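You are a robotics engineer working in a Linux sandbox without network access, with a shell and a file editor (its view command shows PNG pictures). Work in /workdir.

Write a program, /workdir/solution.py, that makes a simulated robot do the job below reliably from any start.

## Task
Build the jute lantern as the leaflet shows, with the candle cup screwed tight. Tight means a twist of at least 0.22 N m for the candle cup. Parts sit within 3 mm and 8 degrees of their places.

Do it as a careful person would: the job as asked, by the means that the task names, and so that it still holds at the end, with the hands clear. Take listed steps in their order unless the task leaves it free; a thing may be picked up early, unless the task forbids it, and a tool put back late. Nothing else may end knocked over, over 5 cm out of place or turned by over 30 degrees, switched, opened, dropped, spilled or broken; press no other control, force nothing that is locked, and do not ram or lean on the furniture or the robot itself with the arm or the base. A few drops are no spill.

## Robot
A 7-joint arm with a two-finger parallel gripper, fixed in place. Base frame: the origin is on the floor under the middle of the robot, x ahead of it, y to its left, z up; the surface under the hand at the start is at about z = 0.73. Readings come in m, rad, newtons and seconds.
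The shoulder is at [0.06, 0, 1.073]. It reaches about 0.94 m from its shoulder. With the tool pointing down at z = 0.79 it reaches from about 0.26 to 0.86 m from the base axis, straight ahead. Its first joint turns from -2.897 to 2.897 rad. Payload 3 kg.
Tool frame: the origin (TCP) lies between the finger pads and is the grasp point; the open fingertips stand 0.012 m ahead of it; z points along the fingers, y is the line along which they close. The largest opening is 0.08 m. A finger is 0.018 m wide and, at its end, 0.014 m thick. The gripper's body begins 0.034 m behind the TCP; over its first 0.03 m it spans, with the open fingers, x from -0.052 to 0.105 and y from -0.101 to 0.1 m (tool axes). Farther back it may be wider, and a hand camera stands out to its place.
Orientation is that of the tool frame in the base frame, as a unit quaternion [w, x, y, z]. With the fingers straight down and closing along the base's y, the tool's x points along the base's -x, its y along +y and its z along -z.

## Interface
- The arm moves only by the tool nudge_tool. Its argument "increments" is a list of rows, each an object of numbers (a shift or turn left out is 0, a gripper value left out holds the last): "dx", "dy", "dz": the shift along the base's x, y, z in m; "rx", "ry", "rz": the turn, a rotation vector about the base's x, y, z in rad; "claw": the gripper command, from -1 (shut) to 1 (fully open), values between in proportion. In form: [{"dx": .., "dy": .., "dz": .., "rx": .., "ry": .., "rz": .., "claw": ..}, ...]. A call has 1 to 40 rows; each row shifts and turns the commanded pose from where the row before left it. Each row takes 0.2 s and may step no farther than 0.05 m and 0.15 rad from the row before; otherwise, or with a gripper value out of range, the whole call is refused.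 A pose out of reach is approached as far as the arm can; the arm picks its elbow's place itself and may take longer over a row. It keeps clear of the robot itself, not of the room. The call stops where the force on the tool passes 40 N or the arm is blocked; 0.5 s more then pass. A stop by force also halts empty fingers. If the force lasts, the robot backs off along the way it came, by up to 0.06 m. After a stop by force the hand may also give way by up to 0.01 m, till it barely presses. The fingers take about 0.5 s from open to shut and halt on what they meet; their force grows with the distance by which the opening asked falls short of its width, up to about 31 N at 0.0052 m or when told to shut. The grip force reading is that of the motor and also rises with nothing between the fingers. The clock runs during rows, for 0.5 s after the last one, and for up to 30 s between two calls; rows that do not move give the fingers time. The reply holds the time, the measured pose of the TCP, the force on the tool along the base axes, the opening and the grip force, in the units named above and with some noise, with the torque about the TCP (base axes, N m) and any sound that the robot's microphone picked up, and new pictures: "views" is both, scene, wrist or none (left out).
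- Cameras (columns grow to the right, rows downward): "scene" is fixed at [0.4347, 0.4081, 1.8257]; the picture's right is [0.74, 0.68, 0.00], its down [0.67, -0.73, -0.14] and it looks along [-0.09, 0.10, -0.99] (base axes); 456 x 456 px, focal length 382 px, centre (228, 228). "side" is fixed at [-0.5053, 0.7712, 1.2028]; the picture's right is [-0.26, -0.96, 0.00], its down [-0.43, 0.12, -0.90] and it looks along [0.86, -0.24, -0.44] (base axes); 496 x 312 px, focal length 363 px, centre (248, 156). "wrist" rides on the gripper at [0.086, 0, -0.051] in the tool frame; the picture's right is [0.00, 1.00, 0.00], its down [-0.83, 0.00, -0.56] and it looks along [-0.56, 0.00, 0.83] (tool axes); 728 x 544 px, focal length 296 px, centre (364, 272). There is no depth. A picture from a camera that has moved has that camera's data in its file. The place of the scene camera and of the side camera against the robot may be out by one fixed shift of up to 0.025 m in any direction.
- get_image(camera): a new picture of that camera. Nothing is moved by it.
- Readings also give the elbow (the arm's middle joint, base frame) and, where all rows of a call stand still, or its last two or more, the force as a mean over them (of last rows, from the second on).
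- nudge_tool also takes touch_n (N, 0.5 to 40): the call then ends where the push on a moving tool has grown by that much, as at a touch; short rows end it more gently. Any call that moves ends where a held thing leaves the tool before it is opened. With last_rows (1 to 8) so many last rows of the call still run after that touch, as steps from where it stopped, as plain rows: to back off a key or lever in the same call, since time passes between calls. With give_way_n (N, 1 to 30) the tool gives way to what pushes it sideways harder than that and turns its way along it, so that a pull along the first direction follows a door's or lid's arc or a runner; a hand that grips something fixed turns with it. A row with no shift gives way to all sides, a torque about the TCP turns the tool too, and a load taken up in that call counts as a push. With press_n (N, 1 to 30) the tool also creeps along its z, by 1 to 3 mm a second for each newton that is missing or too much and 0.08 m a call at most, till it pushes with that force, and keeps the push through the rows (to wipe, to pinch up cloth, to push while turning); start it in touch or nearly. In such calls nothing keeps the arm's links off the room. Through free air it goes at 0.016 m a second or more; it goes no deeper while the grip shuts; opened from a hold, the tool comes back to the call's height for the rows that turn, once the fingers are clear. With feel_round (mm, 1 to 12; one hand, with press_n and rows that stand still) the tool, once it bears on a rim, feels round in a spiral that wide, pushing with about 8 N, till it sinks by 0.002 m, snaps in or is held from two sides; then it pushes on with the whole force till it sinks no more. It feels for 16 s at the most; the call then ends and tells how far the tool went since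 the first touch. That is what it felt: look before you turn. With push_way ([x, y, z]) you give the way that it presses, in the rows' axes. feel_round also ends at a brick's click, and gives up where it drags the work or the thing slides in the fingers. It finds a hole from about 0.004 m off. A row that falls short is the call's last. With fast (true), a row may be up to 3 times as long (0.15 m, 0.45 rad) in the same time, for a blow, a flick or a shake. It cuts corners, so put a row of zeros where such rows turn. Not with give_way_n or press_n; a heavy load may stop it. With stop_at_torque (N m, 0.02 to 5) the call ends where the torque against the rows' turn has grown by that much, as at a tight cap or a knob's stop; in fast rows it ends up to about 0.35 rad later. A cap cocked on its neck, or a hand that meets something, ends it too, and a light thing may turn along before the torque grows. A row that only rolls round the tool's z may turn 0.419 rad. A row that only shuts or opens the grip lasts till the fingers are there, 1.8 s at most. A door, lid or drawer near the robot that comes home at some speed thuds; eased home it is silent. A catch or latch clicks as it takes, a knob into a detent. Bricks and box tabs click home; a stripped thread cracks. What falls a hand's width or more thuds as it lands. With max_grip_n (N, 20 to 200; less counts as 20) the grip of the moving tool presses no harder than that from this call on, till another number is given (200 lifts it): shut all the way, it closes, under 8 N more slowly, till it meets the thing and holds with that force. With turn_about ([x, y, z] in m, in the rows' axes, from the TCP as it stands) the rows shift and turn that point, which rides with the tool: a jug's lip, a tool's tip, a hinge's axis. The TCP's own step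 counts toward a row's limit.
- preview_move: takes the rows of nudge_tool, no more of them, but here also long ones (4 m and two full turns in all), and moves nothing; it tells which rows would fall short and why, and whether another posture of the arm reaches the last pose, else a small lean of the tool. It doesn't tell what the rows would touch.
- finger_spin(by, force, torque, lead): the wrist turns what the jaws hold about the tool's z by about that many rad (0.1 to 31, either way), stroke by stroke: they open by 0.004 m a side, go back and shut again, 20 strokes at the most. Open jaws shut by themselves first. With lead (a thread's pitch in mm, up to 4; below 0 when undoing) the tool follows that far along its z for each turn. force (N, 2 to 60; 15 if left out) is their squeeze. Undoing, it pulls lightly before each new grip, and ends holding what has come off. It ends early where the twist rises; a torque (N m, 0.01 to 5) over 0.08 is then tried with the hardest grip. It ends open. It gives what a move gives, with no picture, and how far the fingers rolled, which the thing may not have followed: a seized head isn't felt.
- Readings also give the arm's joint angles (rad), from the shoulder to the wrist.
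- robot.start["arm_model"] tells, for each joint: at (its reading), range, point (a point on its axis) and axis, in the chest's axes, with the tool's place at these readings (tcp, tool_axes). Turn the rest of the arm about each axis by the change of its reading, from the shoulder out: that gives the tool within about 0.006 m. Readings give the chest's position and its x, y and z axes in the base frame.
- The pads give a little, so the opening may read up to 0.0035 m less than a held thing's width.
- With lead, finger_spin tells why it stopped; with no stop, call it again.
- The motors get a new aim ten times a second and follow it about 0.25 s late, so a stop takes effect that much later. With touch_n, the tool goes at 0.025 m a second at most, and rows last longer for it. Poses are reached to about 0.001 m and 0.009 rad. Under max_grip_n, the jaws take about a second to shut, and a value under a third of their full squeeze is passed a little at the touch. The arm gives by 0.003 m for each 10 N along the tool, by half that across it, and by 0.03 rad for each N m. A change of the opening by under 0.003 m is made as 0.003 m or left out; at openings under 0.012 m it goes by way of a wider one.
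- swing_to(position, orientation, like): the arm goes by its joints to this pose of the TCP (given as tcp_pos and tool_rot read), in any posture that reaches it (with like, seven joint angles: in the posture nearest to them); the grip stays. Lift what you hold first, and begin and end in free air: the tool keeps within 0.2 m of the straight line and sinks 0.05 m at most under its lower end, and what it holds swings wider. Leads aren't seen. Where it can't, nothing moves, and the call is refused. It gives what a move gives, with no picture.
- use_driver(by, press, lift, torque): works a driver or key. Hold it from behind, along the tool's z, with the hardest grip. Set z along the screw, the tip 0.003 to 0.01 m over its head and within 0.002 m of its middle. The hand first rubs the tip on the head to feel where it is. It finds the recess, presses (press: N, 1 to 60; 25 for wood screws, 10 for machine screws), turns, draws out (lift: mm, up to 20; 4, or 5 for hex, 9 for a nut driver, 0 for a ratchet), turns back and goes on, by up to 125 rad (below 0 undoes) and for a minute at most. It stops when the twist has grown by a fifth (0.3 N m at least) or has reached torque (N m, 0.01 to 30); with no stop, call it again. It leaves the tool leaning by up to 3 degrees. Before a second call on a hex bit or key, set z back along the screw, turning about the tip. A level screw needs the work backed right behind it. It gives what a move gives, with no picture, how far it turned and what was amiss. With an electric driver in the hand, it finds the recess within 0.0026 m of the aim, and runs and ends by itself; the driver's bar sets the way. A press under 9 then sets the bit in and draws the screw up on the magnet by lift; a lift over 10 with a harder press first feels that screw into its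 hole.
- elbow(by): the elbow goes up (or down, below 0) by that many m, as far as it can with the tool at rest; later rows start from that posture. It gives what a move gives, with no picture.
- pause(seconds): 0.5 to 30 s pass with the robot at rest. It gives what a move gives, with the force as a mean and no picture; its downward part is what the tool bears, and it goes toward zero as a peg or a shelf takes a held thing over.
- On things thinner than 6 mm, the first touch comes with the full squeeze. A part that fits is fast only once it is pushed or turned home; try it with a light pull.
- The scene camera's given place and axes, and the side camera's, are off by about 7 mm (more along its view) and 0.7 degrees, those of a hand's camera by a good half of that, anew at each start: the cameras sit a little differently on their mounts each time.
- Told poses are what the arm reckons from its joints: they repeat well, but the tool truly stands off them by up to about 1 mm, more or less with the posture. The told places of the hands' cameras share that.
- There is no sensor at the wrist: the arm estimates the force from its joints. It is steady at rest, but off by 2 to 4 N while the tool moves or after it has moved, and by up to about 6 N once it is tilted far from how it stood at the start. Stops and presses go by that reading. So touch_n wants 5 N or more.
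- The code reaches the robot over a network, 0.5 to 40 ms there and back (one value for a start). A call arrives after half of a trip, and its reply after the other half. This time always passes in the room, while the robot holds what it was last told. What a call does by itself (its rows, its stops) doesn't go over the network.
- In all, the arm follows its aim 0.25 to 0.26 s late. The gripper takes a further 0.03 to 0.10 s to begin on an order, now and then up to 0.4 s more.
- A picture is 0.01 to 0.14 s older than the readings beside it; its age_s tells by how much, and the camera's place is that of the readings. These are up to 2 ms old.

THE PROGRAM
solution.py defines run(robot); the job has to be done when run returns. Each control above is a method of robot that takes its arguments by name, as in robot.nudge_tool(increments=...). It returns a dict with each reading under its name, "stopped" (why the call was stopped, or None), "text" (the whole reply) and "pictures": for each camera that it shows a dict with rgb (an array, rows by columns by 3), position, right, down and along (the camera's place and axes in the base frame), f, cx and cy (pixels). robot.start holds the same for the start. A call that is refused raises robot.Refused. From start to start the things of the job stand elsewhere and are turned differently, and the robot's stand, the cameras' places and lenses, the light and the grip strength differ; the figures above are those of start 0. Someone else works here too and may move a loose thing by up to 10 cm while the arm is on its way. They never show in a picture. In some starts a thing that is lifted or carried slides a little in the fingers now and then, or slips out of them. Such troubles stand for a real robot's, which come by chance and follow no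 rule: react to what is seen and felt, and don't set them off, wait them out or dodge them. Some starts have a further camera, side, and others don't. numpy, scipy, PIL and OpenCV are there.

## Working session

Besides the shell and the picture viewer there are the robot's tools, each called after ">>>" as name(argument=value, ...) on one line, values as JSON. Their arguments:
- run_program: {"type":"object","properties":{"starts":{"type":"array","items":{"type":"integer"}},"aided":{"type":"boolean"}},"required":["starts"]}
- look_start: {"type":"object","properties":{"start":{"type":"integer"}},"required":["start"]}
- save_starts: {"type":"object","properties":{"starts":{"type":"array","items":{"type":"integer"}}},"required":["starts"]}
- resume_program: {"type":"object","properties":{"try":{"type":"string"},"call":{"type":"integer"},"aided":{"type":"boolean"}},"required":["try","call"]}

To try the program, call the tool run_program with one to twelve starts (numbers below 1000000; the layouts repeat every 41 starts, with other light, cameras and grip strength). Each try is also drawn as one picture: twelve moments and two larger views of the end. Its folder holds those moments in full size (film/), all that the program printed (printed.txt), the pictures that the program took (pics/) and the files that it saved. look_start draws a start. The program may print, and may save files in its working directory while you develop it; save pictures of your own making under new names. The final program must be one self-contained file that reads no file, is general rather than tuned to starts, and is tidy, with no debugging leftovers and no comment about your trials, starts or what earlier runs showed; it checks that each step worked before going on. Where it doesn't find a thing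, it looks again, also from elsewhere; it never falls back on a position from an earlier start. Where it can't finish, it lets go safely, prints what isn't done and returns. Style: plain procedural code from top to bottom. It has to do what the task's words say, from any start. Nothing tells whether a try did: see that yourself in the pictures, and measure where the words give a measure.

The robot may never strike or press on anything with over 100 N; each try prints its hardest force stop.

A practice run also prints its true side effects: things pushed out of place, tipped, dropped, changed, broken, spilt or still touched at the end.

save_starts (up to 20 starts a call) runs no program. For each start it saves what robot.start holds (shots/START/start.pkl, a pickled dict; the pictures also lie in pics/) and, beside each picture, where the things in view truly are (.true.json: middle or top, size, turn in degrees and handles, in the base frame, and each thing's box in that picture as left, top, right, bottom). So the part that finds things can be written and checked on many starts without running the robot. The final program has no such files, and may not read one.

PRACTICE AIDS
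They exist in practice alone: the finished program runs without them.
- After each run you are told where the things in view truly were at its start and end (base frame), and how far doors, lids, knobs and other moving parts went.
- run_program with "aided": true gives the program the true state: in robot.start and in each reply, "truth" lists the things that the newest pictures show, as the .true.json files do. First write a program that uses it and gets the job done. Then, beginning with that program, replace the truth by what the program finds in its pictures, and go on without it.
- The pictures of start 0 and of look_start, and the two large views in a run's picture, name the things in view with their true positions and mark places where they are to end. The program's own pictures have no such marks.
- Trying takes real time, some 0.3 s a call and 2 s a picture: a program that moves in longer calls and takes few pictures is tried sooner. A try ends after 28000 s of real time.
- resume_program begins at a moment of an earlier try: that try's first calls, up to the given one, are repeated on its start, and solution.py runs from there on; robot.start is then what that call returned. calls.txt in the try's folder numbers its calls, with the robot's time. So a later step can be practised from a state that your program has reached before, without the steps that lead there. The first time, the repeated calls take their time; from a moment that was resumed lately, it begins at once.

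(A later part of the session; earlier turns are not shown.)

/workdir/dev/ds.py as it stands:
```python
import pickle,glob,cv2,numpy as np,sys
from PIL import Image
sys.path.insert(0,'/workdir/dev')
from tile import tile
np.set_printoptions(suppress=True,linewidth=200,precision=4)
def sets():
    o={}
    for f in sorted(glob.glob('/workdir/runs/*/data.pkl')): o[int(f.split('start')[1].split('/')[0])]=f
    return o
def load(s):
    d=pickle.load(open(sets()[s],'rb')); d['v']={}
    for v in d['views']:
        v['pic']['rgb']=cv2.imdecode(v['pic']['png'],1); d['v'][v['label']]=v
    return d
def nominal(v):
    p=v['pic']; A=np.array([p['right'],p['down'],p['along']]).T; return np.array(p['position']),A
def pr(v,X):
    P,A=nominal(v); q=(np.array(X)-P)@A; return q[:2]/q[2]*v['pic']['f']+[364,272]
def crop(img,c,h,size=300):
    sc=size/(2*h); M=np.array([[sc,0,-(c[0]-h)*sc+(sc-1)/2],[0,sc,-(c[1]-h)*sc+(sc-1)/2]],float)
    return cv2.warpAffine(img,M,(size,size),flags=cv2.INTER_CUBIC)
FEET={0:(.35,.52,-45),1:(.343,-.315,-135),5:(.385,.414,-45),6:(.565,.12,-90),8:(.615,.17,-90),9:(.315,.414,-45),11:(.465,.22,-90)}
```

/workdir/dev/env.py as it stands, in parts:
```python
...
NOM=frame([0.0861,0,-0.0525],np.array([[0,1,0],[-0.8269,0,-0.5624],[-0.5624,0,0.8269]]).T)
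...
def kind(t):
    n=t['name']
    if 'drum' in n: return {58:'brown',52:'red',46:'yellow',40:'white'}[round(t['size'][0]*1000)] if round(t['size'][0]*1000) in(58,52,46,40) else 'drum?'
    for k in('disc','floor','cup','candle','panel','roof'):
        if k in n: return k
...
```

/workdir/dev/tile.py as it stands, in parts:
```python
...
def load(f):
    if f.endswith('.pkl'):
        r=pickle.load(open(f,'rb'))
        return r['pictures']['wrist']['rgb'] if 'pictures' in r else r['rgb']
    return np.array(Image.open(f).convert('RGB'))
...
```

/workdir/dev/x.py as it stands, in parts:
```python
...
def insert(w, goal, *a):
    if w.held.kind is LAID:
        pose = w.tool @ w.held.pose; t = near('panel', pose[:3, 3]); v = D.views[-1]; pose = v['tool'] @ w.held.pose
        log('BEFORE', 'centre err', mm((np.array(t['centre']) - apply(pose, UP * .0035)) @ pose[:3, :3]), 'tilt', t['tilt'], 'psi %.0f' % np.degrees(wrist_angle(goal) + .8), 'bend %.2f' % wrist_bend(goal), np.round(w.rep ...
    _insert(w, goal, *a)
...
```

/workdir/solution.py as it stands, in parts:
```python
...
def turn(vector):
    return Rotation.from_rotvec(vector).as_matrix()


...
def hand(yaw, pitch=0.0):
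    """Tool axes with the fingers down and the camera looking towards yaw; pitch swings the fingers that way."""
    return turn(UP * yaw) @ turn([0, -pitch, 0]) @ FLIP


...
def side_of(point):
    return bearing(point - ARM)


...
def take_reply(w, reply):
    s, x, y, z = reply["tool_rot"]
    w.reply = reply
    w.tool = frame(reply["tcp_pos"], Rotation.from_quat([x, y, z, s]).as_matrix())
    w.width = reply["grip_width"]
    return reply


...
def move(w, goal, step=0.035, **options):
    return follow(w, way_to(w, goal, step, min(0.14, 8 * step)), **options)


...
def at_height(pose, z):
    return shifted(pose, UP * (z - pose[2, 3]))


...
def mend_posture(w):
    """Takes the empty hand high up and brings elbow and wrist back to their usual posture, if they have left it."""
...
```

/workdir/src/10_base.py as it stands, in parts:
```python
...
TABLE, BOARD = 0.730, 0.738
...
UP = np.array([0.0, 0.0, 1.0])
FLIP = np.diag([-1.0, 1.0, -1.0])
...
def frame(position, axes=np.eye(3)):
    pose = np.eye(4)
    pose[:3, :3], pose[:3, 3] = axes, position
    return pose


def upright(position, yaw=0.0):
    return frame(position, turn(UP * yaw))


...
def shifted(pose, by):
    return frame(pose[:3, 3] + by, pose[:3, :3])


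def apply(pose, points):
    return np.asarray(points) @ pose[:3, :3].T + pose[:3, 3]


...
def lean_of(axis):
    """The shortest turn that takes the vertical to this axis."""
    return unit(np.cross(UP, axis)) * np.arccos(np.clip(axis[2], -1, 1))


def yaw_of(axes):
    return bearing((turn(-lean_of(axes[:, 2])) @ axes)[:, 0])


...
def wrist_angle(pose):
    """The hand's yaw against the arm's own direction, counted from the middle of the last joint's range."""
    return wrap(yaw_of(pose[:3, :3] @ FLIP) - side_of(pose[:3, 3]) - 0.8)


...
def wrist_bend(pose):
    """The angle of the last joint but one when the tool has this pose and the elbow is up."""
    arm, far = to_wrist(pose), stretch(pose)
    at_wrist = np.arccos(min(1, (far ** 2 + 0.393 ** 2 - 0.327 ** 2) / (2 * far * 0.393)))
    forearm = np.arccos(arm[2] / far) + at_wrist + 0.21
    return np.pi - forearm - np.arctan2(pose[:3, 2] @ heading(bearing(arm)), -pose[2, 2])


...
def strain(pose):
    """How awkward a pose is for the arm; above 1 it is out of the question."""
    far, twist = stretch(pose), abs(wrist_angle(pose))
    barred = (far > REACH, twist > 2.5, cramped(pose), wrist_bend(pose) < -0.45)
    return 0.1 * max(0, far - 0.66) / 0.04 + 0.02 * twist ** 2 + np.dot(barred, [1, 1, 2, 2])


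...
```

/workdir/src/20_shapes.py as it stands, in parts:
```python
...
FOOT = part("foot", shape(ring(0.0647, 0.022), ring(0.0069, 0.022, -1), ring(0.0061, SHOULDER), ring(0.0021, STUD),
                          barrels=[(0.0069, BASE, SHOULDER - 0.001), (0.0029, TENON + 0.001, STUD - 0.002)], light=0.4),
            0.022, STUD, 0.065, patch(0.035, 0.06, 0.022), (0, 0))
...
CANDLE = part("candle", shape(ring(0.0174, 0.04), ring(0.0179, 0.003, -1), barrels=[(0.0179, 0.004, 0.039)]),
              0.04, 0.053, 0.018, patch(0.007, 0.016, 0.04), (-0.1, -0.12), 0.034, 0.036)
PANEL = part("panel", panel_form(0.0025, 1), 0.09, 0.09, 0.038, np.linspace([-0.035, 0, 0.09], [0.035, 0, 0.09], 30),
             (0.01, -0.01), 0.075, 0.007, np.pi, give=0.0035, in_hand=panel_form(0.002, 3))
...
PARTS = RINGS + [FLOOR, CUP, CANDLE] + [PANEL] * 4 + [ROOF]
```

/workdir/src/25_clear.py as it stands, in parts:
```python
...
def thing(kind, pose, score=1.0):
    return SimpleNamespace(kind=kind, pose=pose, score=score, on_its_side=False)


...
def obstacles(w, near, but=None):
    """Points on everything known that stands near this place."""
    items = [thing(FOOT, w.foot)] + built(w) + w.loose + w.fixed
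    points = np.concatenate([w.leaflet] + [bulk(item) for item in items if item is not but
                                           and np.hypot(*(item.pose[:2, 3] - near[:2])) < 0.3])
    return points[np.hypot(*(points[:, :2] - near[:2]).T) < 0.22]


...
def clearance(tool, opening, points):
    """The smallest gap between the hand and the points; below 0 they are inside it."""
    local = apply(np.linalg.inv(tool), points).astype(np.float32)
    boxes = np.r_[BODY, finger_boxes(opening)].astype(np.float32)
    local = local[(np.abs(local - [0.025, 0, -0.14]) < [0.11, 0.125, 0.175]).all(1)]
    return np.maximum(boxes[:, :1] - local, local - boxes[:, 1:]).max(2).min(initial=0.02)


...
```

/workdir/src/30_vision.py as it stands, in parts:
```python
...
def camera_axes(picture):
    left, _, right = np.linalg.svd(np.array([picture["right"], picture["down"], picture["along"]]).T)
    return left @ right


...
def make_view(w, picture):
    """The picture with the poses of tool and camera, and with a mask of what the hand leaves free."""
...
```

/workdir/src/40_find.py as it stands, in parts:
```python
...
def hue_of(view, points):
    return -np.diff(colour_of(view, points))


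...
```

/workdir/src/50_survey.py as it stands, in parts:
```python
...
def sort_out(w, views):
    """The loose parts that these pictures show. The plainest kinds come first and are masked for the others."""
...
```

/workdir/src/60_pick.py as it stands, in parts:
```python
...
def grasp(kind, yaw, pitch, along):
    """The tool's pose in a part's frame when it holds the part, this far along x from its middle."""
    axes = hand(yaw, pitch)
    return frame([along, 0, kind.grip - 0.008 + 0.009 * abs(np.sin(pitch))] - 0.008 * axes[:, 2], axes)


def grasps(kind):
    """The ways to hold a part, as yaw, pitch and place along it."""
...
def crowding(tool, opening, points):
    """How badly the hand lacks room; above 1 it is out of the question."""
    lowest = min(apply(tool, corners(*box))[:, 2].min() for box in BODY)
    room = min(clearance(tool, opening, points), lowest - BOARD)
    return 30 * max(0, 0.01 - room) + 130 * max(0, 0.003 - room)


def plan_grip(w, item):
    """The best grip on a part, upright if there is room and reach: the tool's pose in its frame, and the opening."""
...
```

```bash
cd /workdir && cat > /tmp/t.py <<'P'
exec(open('/workdir/dev/env.py').read())
import json
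np.set_printoptions(suppress=True,precision=3,linewidth=200)
def show(r,a,b):
  for f in sorted(glob.glob(f'runs/{r}/pics/*_wrist.json'), key=lambda f:int(os.path.basename(f).split('_')[0])):
    n=int(os.path.basename(f).split('_')[0])
    if a<=n<=b:
        j=json.load(open(f)); 
        if n==a: print(j)
        cam=frame(j['position'],camera_axes(j)); t=cam@np.linalg.inv(NOM)
        print(n,t[:3,3],'wrist %.2f'%wrist_angle(t),'yaw %.3f'%yaw_of(t[:3,:3]@FLIP),'lean',lean_of(-t[:3,2]))
show('076_start30',448,470)
P
python /tmp/t.py
```

```text
{'position': [0.3544, 0.559, 0.9602], 'right': [0.4718, -0.8817, -0.0003], 'down': [-0.7302, -0.3909, 0.5603], 'along': [-0.4942, -0.2643, -0.8283], 'f': 295.9, 'cx': 364.0, 'cy': 272.0, 'age_s': 0.05}
448 [0.279 0.518 0.907] wrist 1.66 yaw -2.650 lean [ 0.001 -0.002  0.   ]
450 [0.281 0.518 0.907] wrist 1.52 yaw -2.797 lean [ 0.002 -0.004  0.   ]
454 [0.288 0.52  1.005] wrist 1.52 yaw -2.808 lean [ 0.001  0.001 -0.   ]
459 [0.451 0.258 0.802] wrist 2.27 yaw -2.626 lean [ 0.263 -0.466  0.   ]
461 [0.523 0.3   0.829] wrist 2.29 yaw -2.614 lean [ 0.113 -0.193  0.   ]
466 [0.524 0.301 0.773] wrist 2.30 yaw -2.611 lean [ 0.101 -0.167  0.   ]
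```

```bash
cd /workdir && cat src/*.py > solution.py && cat >> solution.py <<'P'

def run(robot):
    np.set_printoptions(suppress=True, precision=3)
    w = SimpleNamespace(robot=robot, held=None)
    take_reply(w, robot.start)
    def mv(p, **k):
        r = move(w, p, **k); print(w.tool[:3,3], '%.2f' % wrist_angle(w.tool), w.reply['joint angles'], r, w.reply['stopped'])
    mend_posture(w)
    A = frame([.451,.258,.802], turn([.263,-.466,0]) @ hand(-2.626))
    B = frame([.523,.3,.829], turn([.113,-.193,0]) @ hand(-2.614))
    C = frame([.524,.301,.785], turn([.101,-.167,0]) @ hand(-2.611))
    mv(at_height(A, .955)); mv(A, step=.025); mv(B, step=.025); mv(C, step=.01); mv(at_height(C, .99), step=.025)
    print(w.reply['text'])
    mv(frame([.28,.518,.99], hand(side_of(np.array([.28,.518,0])) + .8)))
    print(w.reply['text'])
P
```

```text
(no output)
```

>>> resume_program(try="076_start30", call=412)

```text
start 30: the program ran to its end; ended at 832 s after 8 calls; force stops 0; side effects: none; picture: runs/078_start30/film.png
truly, at the start (base frame, m): wound drum middle [0.03, 0.531, 0.749], turned 143.0 degrees; walnut disc middle [-0.115, 0.754, 0.743], turned -51.0 degrees; wound drum middle [0.027, 0.734, 0.749], turned 136.0 degrees; walnut disc middle [0.013, 0.65, 0.743], turned 81.0 degrees; wound drum middle [-0.165, 0.69, 0.746], turned 71.0 degrees; walnut disc middle [0.054, 0.61, 0.743], turned -171.0 degrees; wound drum middle [0.103, 0.649, 0.747], turned -85.0 degrees; slotted lantern floor middle [0.325, 0.265, 0.748], turned 61.0 degrees; battery candle middle [0.524, 0.3, 0.764], turned -152.0 degrees; wound shade panel middle [0.455, 0.427, 0.783], turned -46.0 degrees; wound shade panel middle [0.491, 0.462, 0.783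], turned -46.0 degrees; wound shade panel middle [0.553, 0.327, 0.783], turned -46.0 degrees; wound shade panel middle [0.589, 0.362, 0.783], turned -46.0 degrees; lantern roof middle [0.459, 0.165, 0.756], turned 178.0 degrees; candle cup middle [0.424, 0.339, 0.75], turned -134.0 degrees; lantern foot middle [0.279, 0.52, 0.813], turned -45.0 degrees
truly, at the end (base frame, m): wound drum middle [0.28, 0.518, 0.765], turned 106.0 degrees; wound drum middle [0.281, 0.518, 0.797], turned 99.0 degrees; wound drum middle [0.28, 0.517, 0.828], turned 8.0 degrees; slotted lantern floor middle [0.281, 0.518, 0.876], turned 30.0 degrees; battery candle middle [0.524, 0.3, 0.764], turned -152.0 degrees; wound shade panel middle [0.455, 0.427, 0.783], turned -46.0 degrees; wound shade panel middle [0.491, 0.462, 0.783], turned -46.0 degrees; wound shade panel middle [0.553, 0.327, 0.783], turned -46.0 degrees; wound shade panel middle [0.589, 0.362, 0.783], turned -46.0 degrees; lantern roof middle [0.459, 0.165, 0.756], turned 178.0 degrees; candle cup middle [0.281, 0.518, 0.898], turned 66.0 degrees; shade board middle [0.443, 0.317, 0.739], turned -46.0 degrees; lantern foot middle [0.281, 0.518, 0.813], turned -59.0 degrees; leaflet middle [0.491, 0.694, 0.863], turned -45.0 degrees
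[0.451 0.257 0.956] 2.28 [0.735, -0.108, -0.326, 2.726, -0.939, -0.03, -2.318] False None
[0.451 0.259 0.801] 2.27 [0.175, 0.401, 0.304, 2.346, -2.621, 0.143, -0.627] False None
[0.522 0.3   0.829] 2.29 [0.787, 0.7, -0.316, 1.698, -2.773, -0.571, -0.25] False None
[0.524 0.3   0.785] 2.30 [0.838, 0.82, -0.41, 1.663, -2.588, -0.569, -0.405] False None
[0.523 0.299 0.818] 2.30 [0.738, 0.726, -0.251, 1.669, -2.841, -0.574, -0.204] True None
t: 831.1
tcp_pos: [0.5235, 0.2994, 0.8178]
tool_rot: [-0.029, 0.96, 0.262, 0.099]
force: [1.3, 0.8, -1.2]
ft_torque: [-0.1, 0.08, 0.05]
grip_width: 0.0796
finger_force: 0.1
joint angles: [0.738, 0.726, -0.251, 1.669, -2.841, -0.574, -0.204]
elbow: [0.2731, 0.1659, 1.2558]
out of reach, approached as far as the arm can: row 2 (row 2: joint 5, 6 at its end (1 is at the shoulder); short by 0.013 m and 0.017 rad)
joints allow a turn about the tool's z of: [2.269, -3.316]
chest position: [0.0, 0.0, 1.073]
chest axes: [[1.0, 0.0, 0.0], [0.0, 1.0, 0.0], [0.0, 0.0, 1.0]]
[0.517 0.306 0.822] 2.24 [0.777, 0.716, -0.274, 1.682, -2.827, -0.574, -0.148] True None
t: 831.8
tcp_pos: [0.5173, 0.3061, 0.8216]
tool_rot: [-0.03, 0.965, 0.239, 0.1]
force: [2.3, 0.2, -1.1]
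ft_torque: [-0.05, 0.29, 0.09]
grip_width: 0.0796
finger_force: 0.0
joint angles: [0.777, 0.716, -0.274, 1.682, -2.827, -0.574, -0.148]
elbow: [0.2659, 0.1712, 1.259]
out of reach, approached as far as the arm can: row 1 (row 1: joint 5, 6 at its end (1 is at the shoulder); short by 0.017 m and 0.07 rad)
joints allow a turn about the tool's z of: [2.269, -3.491]
chest position: [0.0001, 0.0, 1.073]
chest axes: [[1.0, 0.0001, -0.0001], [-0.0001, 1.0, 0.0], [0.0001, 0.0, 1.0]]
```

```bash
cd /workdir && cat > /tmp/t.py <<'P'
exec(open('/workdir/dev/env.py').read())
import json
np.set_printoptions(suppress=True,precision=3,linewidth=200)
def pics(r):
  for f in sorted(glob.glob(f'runs/{r}/pics/*_wrist.json'), key=lambda f:int(os.path.basename(f).split('_')[0])):
    n=int(os.path.basename(f).split('_')[0]); j=json.load(open(f)); cam=frame(j['position'],camera_axes(j)); yield n,cam@np.linalg.inv(NOM),f[:-4]+'png'
def show(r,a,b):
  for n,t,f in pics(r):
    if a<=n<=b: print(n,t[:3,3],'w %.1f'%wrist_angle(t),'lean %.2f'%np.linalg.norm(lean_of(-t[:3,2])),'bend %.2f'%wrist_bend(t))
def sheet(r,ns,out,cols=4,s=.5):
  ims=[]
  for n,t,f in pics(r):
    if n in ns:
      im=cv2.resize(cv2.imread(f),None,fx=s,fy=s,interpolation=cv2.INTER_AREA); cv2.putText(im,str(n),(5,20),0,.7,(0,255,255),2); ims.append(im)
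  while len(ims)%cols: ims.append(0*ims[0])
  cv2.imwrite(out,np.vstack([np.hstack(ims[i:i+cols]) for i in range(0,len(ims),cols)]))
P
cp /tmp/t.py dev/pics.py; python -c "
exec(open('dev/pics.py').read()); show('076_start29',300,900)" | paste - -
```

```text
301 [0.464 0.216 0.956] w 0.2 lean 0.01 bend 0.73	304 [0.503 0.232 0.888] w -1.0 lean 0.01 bend 0.58
306 [0.5   0.24  0.888] w -0.8 lean 0.01 bend 0.58	308 [0.496 0.246 0.889] w -0.6 lean 0.00 bend 0.58
310 [0.491 0.251 0.888] w -0.4 lean 0.00 bend 0.58	312 [0.485 0.255 0.888] w -0.3 lean 0.00 bend 0.58
314 [0.477 0.258 0.888] w -0.1 lean 0.00 bend 0.57	316 [0.468 0.26  0.889] w 0.1 lean 0.00 bend 0.56
318 [0.462 0.26  0.889] w 0.3 lean 0.01 bend 0.55	323 [0.377 0.096 0.845] w -0.3 lean 0.19 bend 0.54
325 [0.332 0.043 0.795] w -0.1 lean 0.19 bend 0.28	330 [0.331 0.044 0.761] w -0.1 lean 0.20 bend 0.14
337 [0.475 0.257 1.021] w -0.1 lean 0.35 bend 1.26	339 [0.463 0.216 0.973] w 0.0 lean 0.00 bend 0.77
342 [0.459 0.218 0.973] w -0.8 lean 0.01 bend 0.77	345 [0.467 0.215 0.973] w 0.8 lean 0.00 bend 0.78
347 [0.491 0.2   1.014] w 1.3 lean 0.00 bend 0.89	349 [0.461 0.187 1.014] w 0.3 lean 0.00 bend 0.89
351 [0.435 0.205 1.015] w -0.8 lean 0.00 bend 0.89	353 [0.436 0.238 1.015] w -1.9 lean 0.01 bend 0.89
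357 [0.503 0.232 0.888] w -1.0 lean 0.00 bend 0.58	359 [0.501 0.24  0.887] w -0.8 lean 0.00 bend 0.58
361 [0.496 0.246 0.887] w -0.6 lean 0.00 bend 0.58	363 [0.49  0.251 0.887] w -0.4 lean 0.00 bend 0.57
365 [0.484 0.256 0.888] w -0.3 lean 0.00 bend 0.57	367 [0.476 0.259 0.887] w -0.1 lean 0.00 bend 0.57
369 [0.469 0.26  0.888] w 0.1 lean 0.00 bend 0.56	371 [0.46  0.26  0.887] w 0.3 lean 0.00 bend 0.55
375 [ 0.499 -0.142  1.022] w -0.1 lean 0.35 bend 1.25	378 [ 0.439 -0.003  1.021] w 1.5 lean 0.35 bend 0.65
381 [0.46  0.508 1.022] w -0.0 lean 0.35 bend 1.46	385 [0.428 0.59  1.021] w 1.6 lean 0.35 bend 0.76
389 [0.378 0.093 0.845] w -0.3 lean 0.19 bend 0.53	391 [0.331 0.042 0.795] w -0.1 lean 0.19 bend 0.27
396 [0.331 0.042 0.761] w -0.1 lean 0.20 bend 0.14	401 [0.537 0.292 0.948] w -0.6 lean 0.20 bend 1.06
403 [0.466 0.221 0.948] w -0.5 lean 0.20 bend 0.96	532 [0.474 0.257 1.021] w -0.1 lean 0.35 bend 1.25
535 [0.503 0.233 0.888] w -1.0 lean 0.00 bend 0.58	537 [0.501 0.24  0.888] w -0.8 lean 0.01 bend 0.57
539 [0.496 0.246 0.887] w -0.6 lean 0.01 bend 0.57	541 [0.491 0.252 0.887] w -0.4 lean 0.00 bend 0.58
543 [0.483 0.255 0.887] w -0.3 lean 0.01 bend 0.57	545 [0.477 0.26  0.887] w -0.1 lean 0.01 bend 0.56
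547 [0.469 0.26  0.887] w 0.1 lean 0.00 bend 0.56	549 [0.461 0.259 0.887] w 0.3 lean 0.00 bend 0.55
555 [ 0.5   -0.142  1.022] w -0.1 lean 0.35 bend 1.25	559 [ 0.439 -0.003  1.021] w 1.5 lean 0.35 bend 0.66
562 [0.461 0.508 1.021] w -0.0 lean 0.35 bend 1.46	565 [0.427 0.591 1.021] w 1.6 lean 0.35 bend 0.76
568 [0.385 0.083 0.846] w -0.4 lean 0.20 bend 0.56	570 [0.33  0.04  0.795] w -0.3 lean 0.20 bend 0.30
576 [0.33  0.041 0.762] w -0.3 lean 0.20 bend 0.17	581 [0.536 0.294 0.948] w -0.5 lean 0.19 bend 1.05
583 [0.466 0.222 0.948] w -0.5 lean 0.19 bend 0.95	591 [0.461 0.218 0.972] w -0.5 lean 0.01 bend 0.77
594 [ 0.508 -0.053  0.856] w -0.7 lean 0.01 bend 0.44	596 [ 0.446 -0.053  0.797] w -0.7 lean 0.01 bend 0.20
601 [ 0.446 -0.053  0.759] w -0.7 lean 0.01 bend 0.07	606 [0.488 0.277 0.956] w -0.2 lean 0.01 bend 0.75
608 [0.464 0.221 0.956] w -0.1 lean 0.01 bend 0.73	617 [0.463 0.217 1.003] w -0.1 lean 0.01 bend 0.85
619 [0.465 0.221 0.948] w 0.0 lean 0.00 bend 0.71	629 [0.465 0.22  0.906] w -0.0 lean 0.01 bend 0.58
634 [0.466 0.22  0.908] w 1.8 lean 0.00 bend 0.60	636 [0.466 0.22  0.908] w 1.7 lean 0.00 bend 0.60
638 [0.466 0.22  0.908] w 1.5 lean 0.00 bend 0.60	640 [0.466 0.22  0.908] w 1.4 lean 0.00 bend 0.60
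642 [0.466 0.22  0.908] w 1.2 lean 0.00 bend 0.60	644 [0.466 0.22  0.908] w 1.1 lean 0.00 bend 0.60
646 [0.466 0.22  0.908] w 0.9 lean 0.00 bend 0.60	648 [0.466 0.22  0.908] w 0.8 lean 0.00 bend 0.60
650 [0.466 0.22  0.908] w 0.6 lean 0.00 bend 0.59	652 [0.466 0.22  0.908] w 0.5 lean 0.00 bend 0.59
654 [0.465 0.22  0.908] w 0.3 lean 0.00 bend 0.59	656 [0.465 0.219 0.908] w 0.2 lean 0.00 bend 0.59
658 [0.465 0.22  0.908] w 0.0 lean 0.00 bend 0.59	660 [0.465 0.22  0.908] w -0.1 lean 0.00 bend 0.59
662 [0.465 0.22  0.908] w -0.3 lean 0.00 bend 0.59	664 [0.465 0.22  0.908] w -0.4 lean 0.00 bend 0.59
666 [0.465 0.22  0.908] w -0.6 lean 0.00 bend 0.59	671 [0.465 0.221 0.906] w 1.8 lean 0.00 bend 0.59
673 [0.466 0.22  0.906] w 1.7 lean 0.00 bend 0.59	675 [0.465 0.22  0.906] w 1.5 lean 0.00 bend 0.59
677 [0.465 0.22  0.906] w 1.4 lean 0.00 bend 0.59	679 [0.466 0.221 0.906] w 1.2 lean 0.00 bend 0.59
681 [0.465 0.221 0.906] w 1.1 lean 0.00 bend 0.58	683 [0.465 0.22  0.906] w 0.9 lean 0.01 bend 0.58
685 [0.466 0.221 0.906] w 0.8 lean 0.01 bend 0.58	687 [0.465 0.221 0.906] w 0.6 lean 0.01 bend 0.58
690 [0.465 0.22  0.906] w 0.5 lean 0.00 bend 0.59	692 [0.465 0.22  0.905] w 0.3 lean 0.00 bend 0.58
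694 [0.465 0.22  0.905] w 0.2 lean 0.00 bend 0.59	696 [0.465 0.22  0.905] w 0.0 lean 0.00 bend 0.59
698 [0.465 0.221 0.905] w -0.1 lean 0.00 bend 0.58	700 [0.466 0.22  0.905] w -0.3 lean 0.00 bend 0.58
702 [0.465 0.22  0.905] w -0.4 lean 0.00 bend 0.58	704 [0.465 0.221 0.904] w -0.6 lean 0.00 bend 0.58
708 [0.46  0.218 0.999] w -0.6 lean 0.00 bend 0.84	711 [ 0.657 -0.027  0.918] w -0.8 lean 0.36 bend 1.29
713 [ 0.58  -0.028  0.852] w -0.7 lean 0.36 bend 1.03	720 [0.475 0.257 1.021] w -0.1 lean 0.35 bend 1.26
723 [ 0.501 -0.143  1.022] w -0.1 lean 0.34 bend 1.24	726 [ 0.44  -0.003  1.022] w 1.5 lean 0.36 bend 0.65
729 [0.461 0.507 1.021] w -0.0 lean 0.34 bend 1.45	732 [0.429 0.591 1.021] w 1.6 lean 0.35 bend 0.76
736 [ 0.658 -0.006  0.952] w -0.5 lean 0.51 bend 1.56	740 [ 0.581 -0.028  0.854] w -0.5 lean 0.51 bend 1.22
748 [0.475 0.257 1.022] w -0.1 lean 0.35 bend 1.26	751 [ 0.501 -0.143  1.021] w -0.1 lean 0.35 bend 1.25
754 [ 0.44  -0.003  1.022] w 1.5 lean 0.35 bend 0.66	758 [0.461 0.508 1.022] w -0.0 lean 0.35 bend 1.47
761 [0.429 0.591 1.02 ] w 1.6 lean 0.36 bend 0.75	764 [0.59  0.02  0.857] w 0.5 lean 0.19 bend 0.48
768 [ 0.581 -0.03   0.853] w -0.5 lean 0.48 bend 1.18	780 [0.475 0.258 1.021] w -0.1 lean 0.35 bend 1.26
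784 [ 0.501 -0.143  1.022] w -0.1 lean 0.35 bend 1.25	787 [ 0.44  -0.004  1.021] w 1.5 lean 0.35 bend 0.66
790 [0.462 0.508 1.022] w -0.0 lean 0.35 bend 1.47	793 [0.429 0.591 1.021] w 1.6 lean 0.35 bend 0.75
796 [0.585 0.022 0.856] w 0.5 lean 0.17 bend 0.47	800 [ 0.571 -0.028  0.852] w -1.0 lean 0.02 bend 0.49
813 [0.476 0.257 1.021] w -0.1 lean 0.35 bend 1.26	816 [ 0.501 -0.144  1.022] w -0.1 lean 0.35 bend 1.24
819 [ 0.441 -0.003  1.021] w 1.5 lean 0.35 bend 0.66	822 [0.462 0.507 1.021] w -0.0 lean 0.35 bend 1.46
825 [0.429 0.591 1.021] w 1.6 lean 0.35 bend 0.76	830 [0.584 0.023 0.855] w 0.5 lean 0.18 bend 0.46
834 [ 0.572 -0.03   0.826] w 0.6 lean 0.03 bend 0.43	841 [ 0.572 -0.027  0.769] w 0.6 lean 0.01 bend 0.32
846 [0.475 0.279 0.972] w 0.0 lean 0.01 bend 0.79	849 [0.465 0.221 0.971] w 0.1 lean 0.01 bend 0.76
857 [0.463 0.216 1.027] w 0.1 lean 0.01 bend 0.92	860 [0.506 0.096 0.913] w 0.6 lean 0.01 bend 0.59
862 [0.521 0.044 0.863] w 0.7 lean 0.01 bend 0.48	871 [0.524 0.045 0.813] w 0.7 lean 0.00 bend 0.34
876 [0.42  0.278 1.045] w 1.4 lean 0.01 bend 0.98	878 [0.479 0.261 1.045] w 1.5 lean 0.01 bend 0.99
888 [0.483 0.26  1.051] w 1.5 lean 0.01 bend 1.00	891 [ 0.513 -0.042  0.912] w 0.9 lean 0.02 bend 0.60
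893 [ 0.537 -0.099  0.864] w 1.0 lean 0.01 bend 0.52	898 [ 0.538 -0.099  0.811] w 1.0 lean 0.01 bend 0.39
```

```bash
cd /workdir && python -c "
exec(open('dev/pics.py').read()); sheet('076_start29',[325,330,337,391,396,401,403,532,570,576,583,591],'/tmp/a.png'); sheet('076_start29',[711,713,723,736,740,764,768,796,800,830,834,841],'/tmp/b.png')"
```

```text
(no output)
```

View /tmp/a.png

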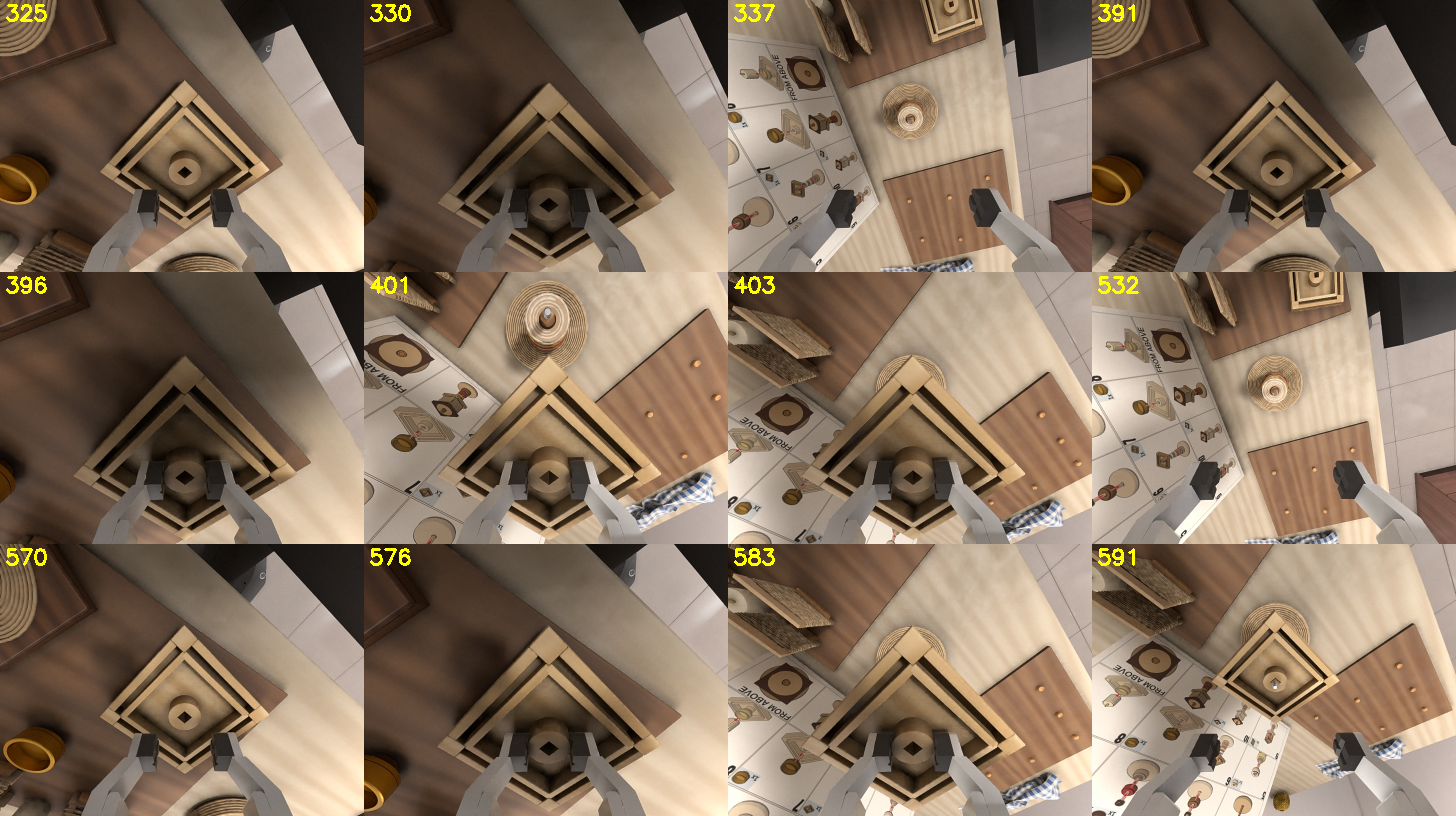

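View /tmp/b.png

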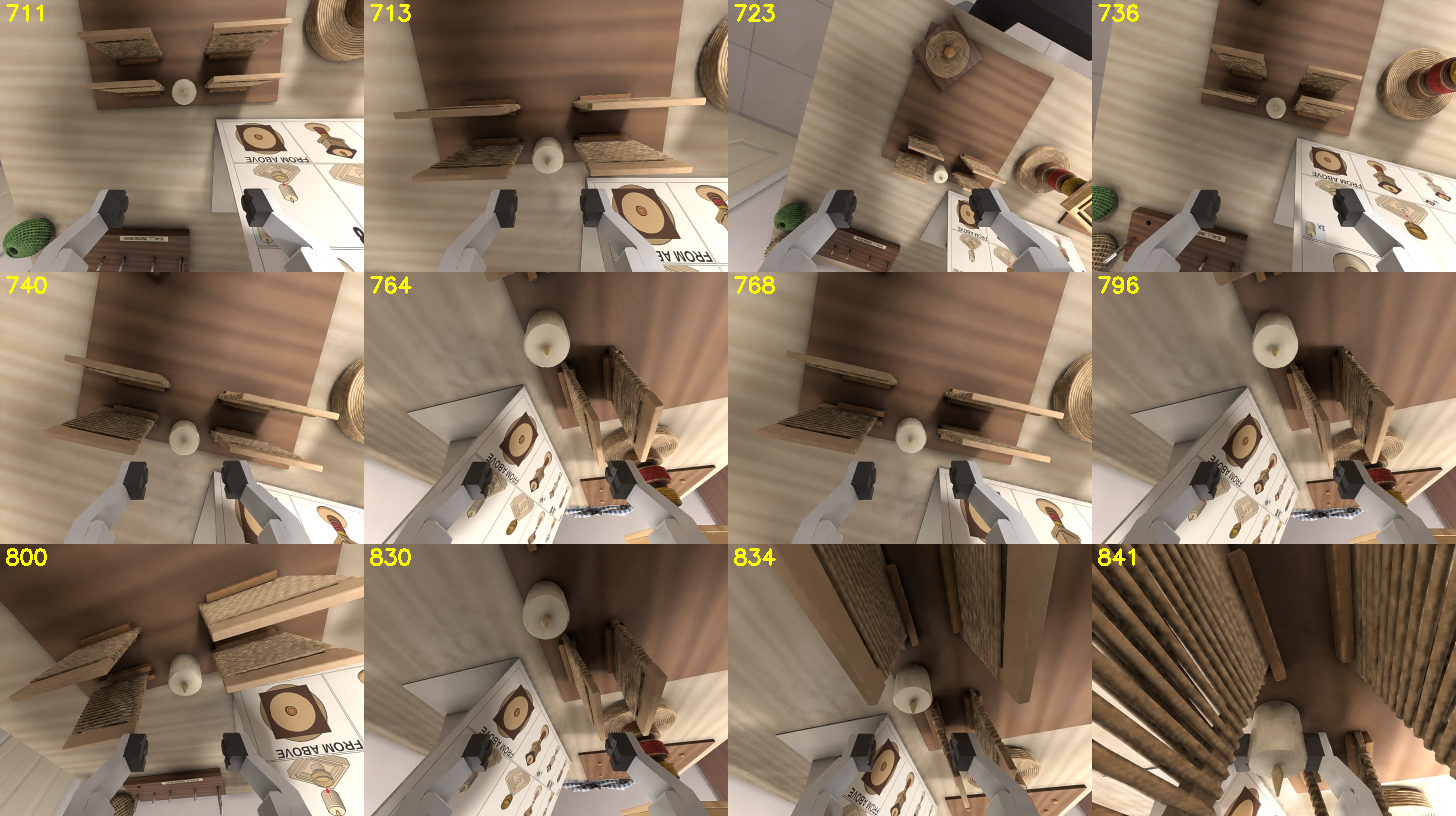

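```bash
cd /workdir && cat src/40_find.py | sed -n 1,64p; cat > /tmp/t.py <<'P'
exec(open('dev/pics.py').read())
P={n:(t,f) for n,t,f in pics('076_start29')}
def view(n,width=.08):
    t,f=P[n]; j=json.load(open(f[:-3]+'json')); j['rgb']=cv2.imread(f)[...,::-1]
    return make_view(SimpleNamespace(tool=t,width=width,mount=NOM,told_mount=NOM),j)
w=SimpleNamespace(foot=upright([.465,.22,TABLE]),built=[thing(k,upright(UP*.03)) for k in PARTS[:9]],loose=[],fixed=[],mistaken=[],leaflet=np.zeros((0,3)),mount=NOM)
w.hue=hue_of(view(337),apply(w.foot,FOOT.paint))
for ns in ((555,559),(723,726),(751,754),(784,787),(816,819)):
    w.loose=sort_out(w,[view(n) for n in ns])
    print([(i.kind.name,mm(i.pose[:3,3]),round(i.score,2),round(np.degrees(yaw_of(i.pose[:3,:3])))) for i in w.loose])
    c=[i for i in w.loose if i.kind is CANDLE][0]
    h,o=plan_grip(w,c); pts=obstacles(w,c.pose[:3,3],but=c)
    print('wrist',wrist_angle(c.pose@h),'pitch',np.arccos(-h[2,2]),o,clearance(c.pose@h,o,pts))
for yaw,pitch,a in grasps(CANDLE):
    t=c.pose@grasp(CANDLE,yaw,pitch,a); k=crowding(t,.044,pts)
    if k<2 and strain(t)<1: print('%.1f %.2f crowd %.2f room %.1f'%(wrist_angle(t),pitch,k,1000*clearance(t,.044,pts)))
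P
python /tmp/t.py
```

```text
# ---------------------------------------------------------------- finding parts

def scan(view, kind, centre, half, count):
    """The poses near centre at which the part's top edges match the picture best."""
    scale = 0.001
    colours, seen, points = from_above(view, np.r_[centre[:2], centre[2] + kind.face], half + kind.radius * 1.5, scale)
    colours = cv2.GaussianBlur(colours, (0, 0), 0.8)
    level = cv2.GaussianBlur(colours.mean(2), (0, 0), 4)[..., None] + 15
    slope = (cv2.Sobel(colours, -1, 1, 0) + 1j * cv2.Sobel(colours, -1, 0, 1)) / 8 / level
    grain, rise = (slope ** 2).mean(2), slope.mean(2)
    grain, rise = seen * grain / (np.abs(grain) + 0.025 ** 2), seen * rise / (np.abs(rise) + 0.04)
    image = cv2.GaussianBlur(np.dstack([grain.real, grain.imag, rise.real, rise.imag]).astype(np.float32), (0, 0), 0.7)
    edges = kind.form.edges[np.abs(kind.form.edges[:, 0, 2] - kind.face) < 0.0035]
    edges = edges[np.abs(edges[:, 1, 2]) < 0.5]
    size = int(kind.radius * 1.5 / scale)
    yaws = np.arange(0, kind.period, 0.07) if kind.period else [0.0]
    scores = []
    for yaw in yaws:
        at, along, dark = ((edges[:, k, 0] + 1j * edges[:, k, 1]) * np.exp(1j * yaw) for k in (0, 1, 4))
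        stencil = np.zeros((2 * size + 1, 2 * size + 1, 4), np.float32)
        cells = np.round([at.imag / scale, at.real / scale]).astype(int) + size
        np.add.at(stencil, tuple(cells), -np.c_[(along ** 2).real, (along ** 2).imag, dark.real, dark.imag])
        scores.append(cv2.matchTemplate(image, stencil, cv2.TM_CCORR))
    best = np.max(scores, 0)
    rows, columns = np.nonzero(best == cv2.dilate(best, np.ones((13, 13))))
    order = np.argsort(-best[rows, columns])[:count]
    return [upright(points[i + size, j + size] - UP * kind.face, yaws[np.argmax([s[i, j] for s in scores])])
            for i, j in zip(rows[order], columns[order])]


def colour_of(view, points):
    """The logarithms of red, green and blue at these points; a colour that nothing has if they are out of sight."""
    pixels = project(view, points)
    seen = in_sight(view, pixels)
    return np.log(sample(view.rgb, pixels)[seen].mean(0) + 8) if seen.mean() >= 0.4 else np.array([18.0, 9.0, 0.0])


def hue_of(view, points):
    return -np.diff(colour_of(view, points))


def likeness(w, view, kind, pose):
    """How well the hue at this pose agrees with the part's (0 to 1), allowing for some overexposure."""
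    colour, hue = colour_of(view, apply(pose, kind.paint)), w.hue + kind.hue
    expected = colour[2] + np.array([hue.sum(), hue[1], 0])
    expected -= np.clip(expected - np.log(255 + 8), 0, 0.25)
    miss = np.linalg.norm(np.diff(colour - expected))
    return np.exp(-(miss / (0.09 + 0.3 * np.linalg.norm(kind.hue))) ** 3)


def rate(w, views, kind, pose, spreads=(2, 1.5, 1)):
    """Fits a part to the pictures; gives a score for its edges and hue, and its pose."""
    slack = [0.003, 0.003, 0.001 * min(2, len(views)), 0.03, 0.03, 0.05 * bool(kind.period)]
    pose, edges = fit(views, kind.form, pose, slack, spreads)
    return edges * max(likeness(w, view, kind, pose) for view in views), pose


def spot(w, view, kind, centre, half, count=10):
    """Where the part may be in this picture, as (score, pose), the likeliest first."""
    found = [rate(w, [view], kind, pose) for pose in scan(view, kind, centre, half, count)
             if likeness(w, view, kind, pose) > 0.1]
    return sorted(found, key=lambda entry: -entry[0])
[('roof', [329.7, 43.2, 732.0], np.float64(0.43), 82), ('candle', [582.4, -22.2, 734.9], np.float64(0.53), 0), ('panel', [567.5, -94.6, 736.1], np.float64(0.54), 93), ('panel', [516.1, -95.9, 739.7], np.float64(0.53), 93), ('panel', [508.9, 45.8, 737.1], np.float64(0.53), 93), ('panel', [559.6, 45.9, 737.8], np.float64(0.52), 93)]
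wrist -0.7603535314429397 pitch 0.3500000000000001 0.052 0.0050829733
[('roof', [318.2, -133.2, 738.4], np.float64(0.4), 64), ('candle', [582.0, -23.0, 736.2], np.float64(0.5), 0), ('panel', [525.8, -95.7, 739.1], np.float64(0.56), 93), ('panel', [550.4, 44.4, 738.1], np.float64(0.54), 93), ('panel', [508.7, 43.7, 737.0], np.float64(0.54), 93), ('panel', [579.4, -102.0, 735.9], np.float64(0.42), 93)]
wrist -0.5015996226743629 pitch 0.5000000000000001 0.044 0.003950663
[('roof', [318.4, -133.3, 738.1], np.float64(0.41), 64), ('candle', [571.1, -24.5, 736.7], np.float64(0.53), 0), ('panel', [508.0, 43.5, 737.6], np.float64(0.55), 93), ('panel', [548.3, 46.2, 737.7], np.float64(0.53), 92), ('panel', [516.3, -97.3, 737.0], np.float64(0.53), 93), ('panel', [576.5, -110.1, 737.4], np.float64(0.45), 92)]
wrist -0.4913432909846156 pitch 0.6499999999999999 0.052 0.0028495723
[('roof', [314.0, -134.0, 738.2], np.float64(0.4), 64), ('candle', [565.5, -23.0, 735.6], np.float64(0.49), 0), ('panel', [502.2, 44.7, 738.1], np.float64(0.55), 93), ('panel', [510.7, -95.7, 737.4], np.float64(0.54), 93), ('panel', [542.7, 46.9, 737.9], np.float64(0.53), 93), ('panel', [568.7, -107.1, 738.6], np.float64(0.45), 93)]
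wrist -0.4946095743075465 pitch 0.5000000000000001 0.052 0.0026847962
[('roof', [314.0, -134.2, 738.6], np.float64(0.38), 64), ('candle', [576.4, -21.4, 735.8], np.float64(0.46), 0), ('panel', [510.3, -95.4, 738.3], np.float64(0.55), 93), ('panel', [501.5, 44.3, 738.3], np.float64(0.54), 93), ('panel', [541.9, 46.7, 738.0], np.float64(0.52), 93), ('panel', [573.4, -112.3, 736.3], np.float64(0.45), 93)]
wrist -0.5041673003434268 pitch 0.5000000000000001 0.052 0.0084061995
1.1 0.00 crowd 1.92 room -7.7
-2.3 0.00 crowd 1.50 room -5.1
-2.1 0.00 crowd 1.81 room -7.0
-0.5 -0.20 crowd 0.84 room -1.0
0.6 0.20 crowd 1.58 room -5.5
-1.0 0.20 crowd 1.85 room -7.3
-0.8 -0.35 crowd 1.18 room -3.1
-0.5 -0.35 crowd 0.18 room 4.1
0.6 0.35 crowd 1.81 room -7.0
2.4 0.35 crowd 1.18 room -3.1
-0.8 -0.50 crowd 0.57 room 0.7
-0.5 -0.50 crowd 0.05 room 8.4
2.4 0.50 crowd 0.57 room 0.7
-0.8 -0.65 crowd 0.15 room 5.1
-0.5 -0.65 crowd 0.00 room 10.0
-0.2 -0.65 crowd 1.25 room -3.5
```

```bash
cd /workdir && cat > /tmp/t.py <<'P'
exec(open('dev/pics.py').read())
import time
w=SimpleNamespace(foot=upright([.465,.22,TABLE]),built=[thing(k,upright(UP*.03)) for k in PARTS[:9]],loose=[],fixed=[],mistaken=[],leaflet=np.zeros((0,3)),mount=NOM)
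c=thing(CANDLE,upright([.577,-.03,BOARD]))
w.loose=[c]+[thing(PANEL,upright([x,y,BOARD],np.radians(92))) for x,y in((.515,.039),(.565,.041),(.52,-.101),(.57,-.099))]
def bulk2(item):
    points = apply(item.pose, np.r_[item.kind.form.edges[::2, 0], item.kind.paint[::3], [UP * item.kind.height]])
    points = np.concatenate([points - UP * drop for drop in np.arange(0, points[:, 2].max() - TABLE, 0.004)])
    points = points[points[:, 2] > TABLE]
    return points[np.unique((points / 0.004).round(), axis=0, return_index=True)[1]]
for b,g in ((bulk,.034),(bulk2,.034),(bulk2,.039)):
  bulk=b; CANDLE.grip=g; t0=time.time()
  h,o=plan_grip(w,c); pts=obstacles(w,c.pose[:3,3],but=c)
  print('wrist',wrist_angle(c.pose@h),'pitch',np.arccos(-h[2,2]),o,clearance(c.pose@h,o,pts),len(pts),time.time()-t0)
  for yaw,pitch,a in grasps(CANDLE):
    t=c.pose@grasp(CANDLE,yaw,pitch,a); k=crowding(t,.044,pts)
    if k<1.3 and strain(t)<1: print('  %.1f %.2f crowd %.2f room %.1f'%(wrist_angle(t),pitch,k,1000*clearance(t,.044,pts)), 'swept %.1f'%(1000*min(clearance(shifted(t,UP*z),.044,pts) for z in np.arange(0,.06,.002))))
P
python /tmp/t.py
```

```text
wrist -0.7424638027600281 pitch 0.5000000000000001 0.052 -0.0018853564 1484 0.6767592430114746
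  -0.7 -0.35 crowd 1.08 room -2.4 swept -3.0
  2.4 0.35 crowd 1.08 room -2.4 swept -3.0
  -0.7 -0.50 crowd 0.99 room -1.9 swept -2.8
  2.4 0.50 crowd 0.99 room -1.9 swept -2.8
  -0.7 -0.65 crowd 1.09 room -2.5 swept -2.5
wrist -0.7424638027600281 pitch 0.5000000000000001 0.044 -0.0018853564 3460 1.478924036026001
  -0.7 -0.35 crowd 1.18 room -3.0 swept -3.0
  2.4 0.35 crowd 1.18 room -3.0 swept -3.0
  -0.7 -0.50 crowd 0.99 room -1.9 swept -2.8
  2.4 0.50 crowd 0.99 room -1.9 swept -2.8
  -0.7 -0.65 crowd 1.09 room -2.5 swept -2.5
wrist -0.7423431599881951 pitch 0.3500000000000001 0.052 -0.0023929114 3460 1.4986581802368164
  -0.7 -0.35 crowd 1.07 room -2.4 swept -2.7
  2.4 0.35 crowd 1.07 room -2.4 swept -2.7
  -0.7 -0.50 crowd 1.07 room -2.4 swept -2.4
  2.4 0.50 crowd 1.07 room -2.4 swept -2.4
  -0.7 -0.65 crowd 1.03 room -2.1 swept -2.1
```

```bash
cd /workdir && sed -i 's/for b,g in (.*/for b,g in ((bulk,.042),(bulk,.044),(bulk,.046)):/' /tmp/t.py && python /tmp/t.py; ls shots | wc -l; ls shots | head -50 | tr '\n' ' '; cat dev/t_room.py | head -40
```

```text
wrist -0.7424638027600281 pitch 0.5000000000000001 0.044 -0.001394196 1484 0.6914236545562744
  0.6 0.20 crowd 1.22 room -3.3 swept -4.3
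  -0.7 -0.35 crowd 1.18 room -3.0 swept -3.0
  2.4 0.35 crowd 1.18 room -3.0 swept -3.0
  -0.7 -0.50 crowd 0.91 room -1.4 swept -2.8
  2.4 0.50 crowd 0.91 room -1.4 swept -2.8
  -0.7 -0.65 crowd 1.01 room -2.0 swept -2.5
  -0.5 -0.65 crowd 1.24 room -3.4 swept -4.7
wrist -0.7423431599881951 pitch 0.3500000000000001 0.044 -0.0017506601 1484 0.6599884033203125
  0.6 0.20 crowd 1.29 room -3.7 swept -4.3
  -0.7 -0.35 crowd 0.97 room -1.8 swept -3.0
  2.4 0.35 crowd 0.97 room -1.8 swept -3.0
  -0.7 -0.50 crowd 1.06 room -2.3 swept -2.8
  2.4 0.50 crowd 1.06 room -2.3 swept -2.8
  -0.7 -0.65 crowd 0.90 room -1.3 swept -2.5
wrist 0.8287584088903737 pitch 0.0 0.052 -0.0040000007 1484 0.5995385646820068
  -0.7 -0.35 crowd 1.08 room -2.4 swept -3.0
  2.4 0.35 crowd 1.08 room -2.4 swept -3.0
  -0.7 -0.50 crowd 0.99 room -1.9 swept -2.8
  2.4 0.50 crowd 0.99 room -1.9 swept -2.8
  -0.7 -0.65 crowd 1.09 room -2.5 swept -2.5
20
0 1 10 11 12 13 14 15 16 17 18 19 2 3 4 5 6 7 8 9 import sys; sys.path.insert(0,'dev')
from env import *
for r,I in (('061_start1',(251,122,135)),('061_start8',(110,)),('061_start0',(264,))):
    V=runviews(r)
    for i in I:
        w=V.w(i); T=[(t['centre'],t['tilt']) for t in V.raw[i]['truth'] if 'panel' in t['name']]
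        print(r,i,V.raw[i]['by'],[(k.kind.name,np.round(k.pose[:3,3]*1000).astype(int).tolist(),round(k.score,2)) for k in w.loose],T)
```

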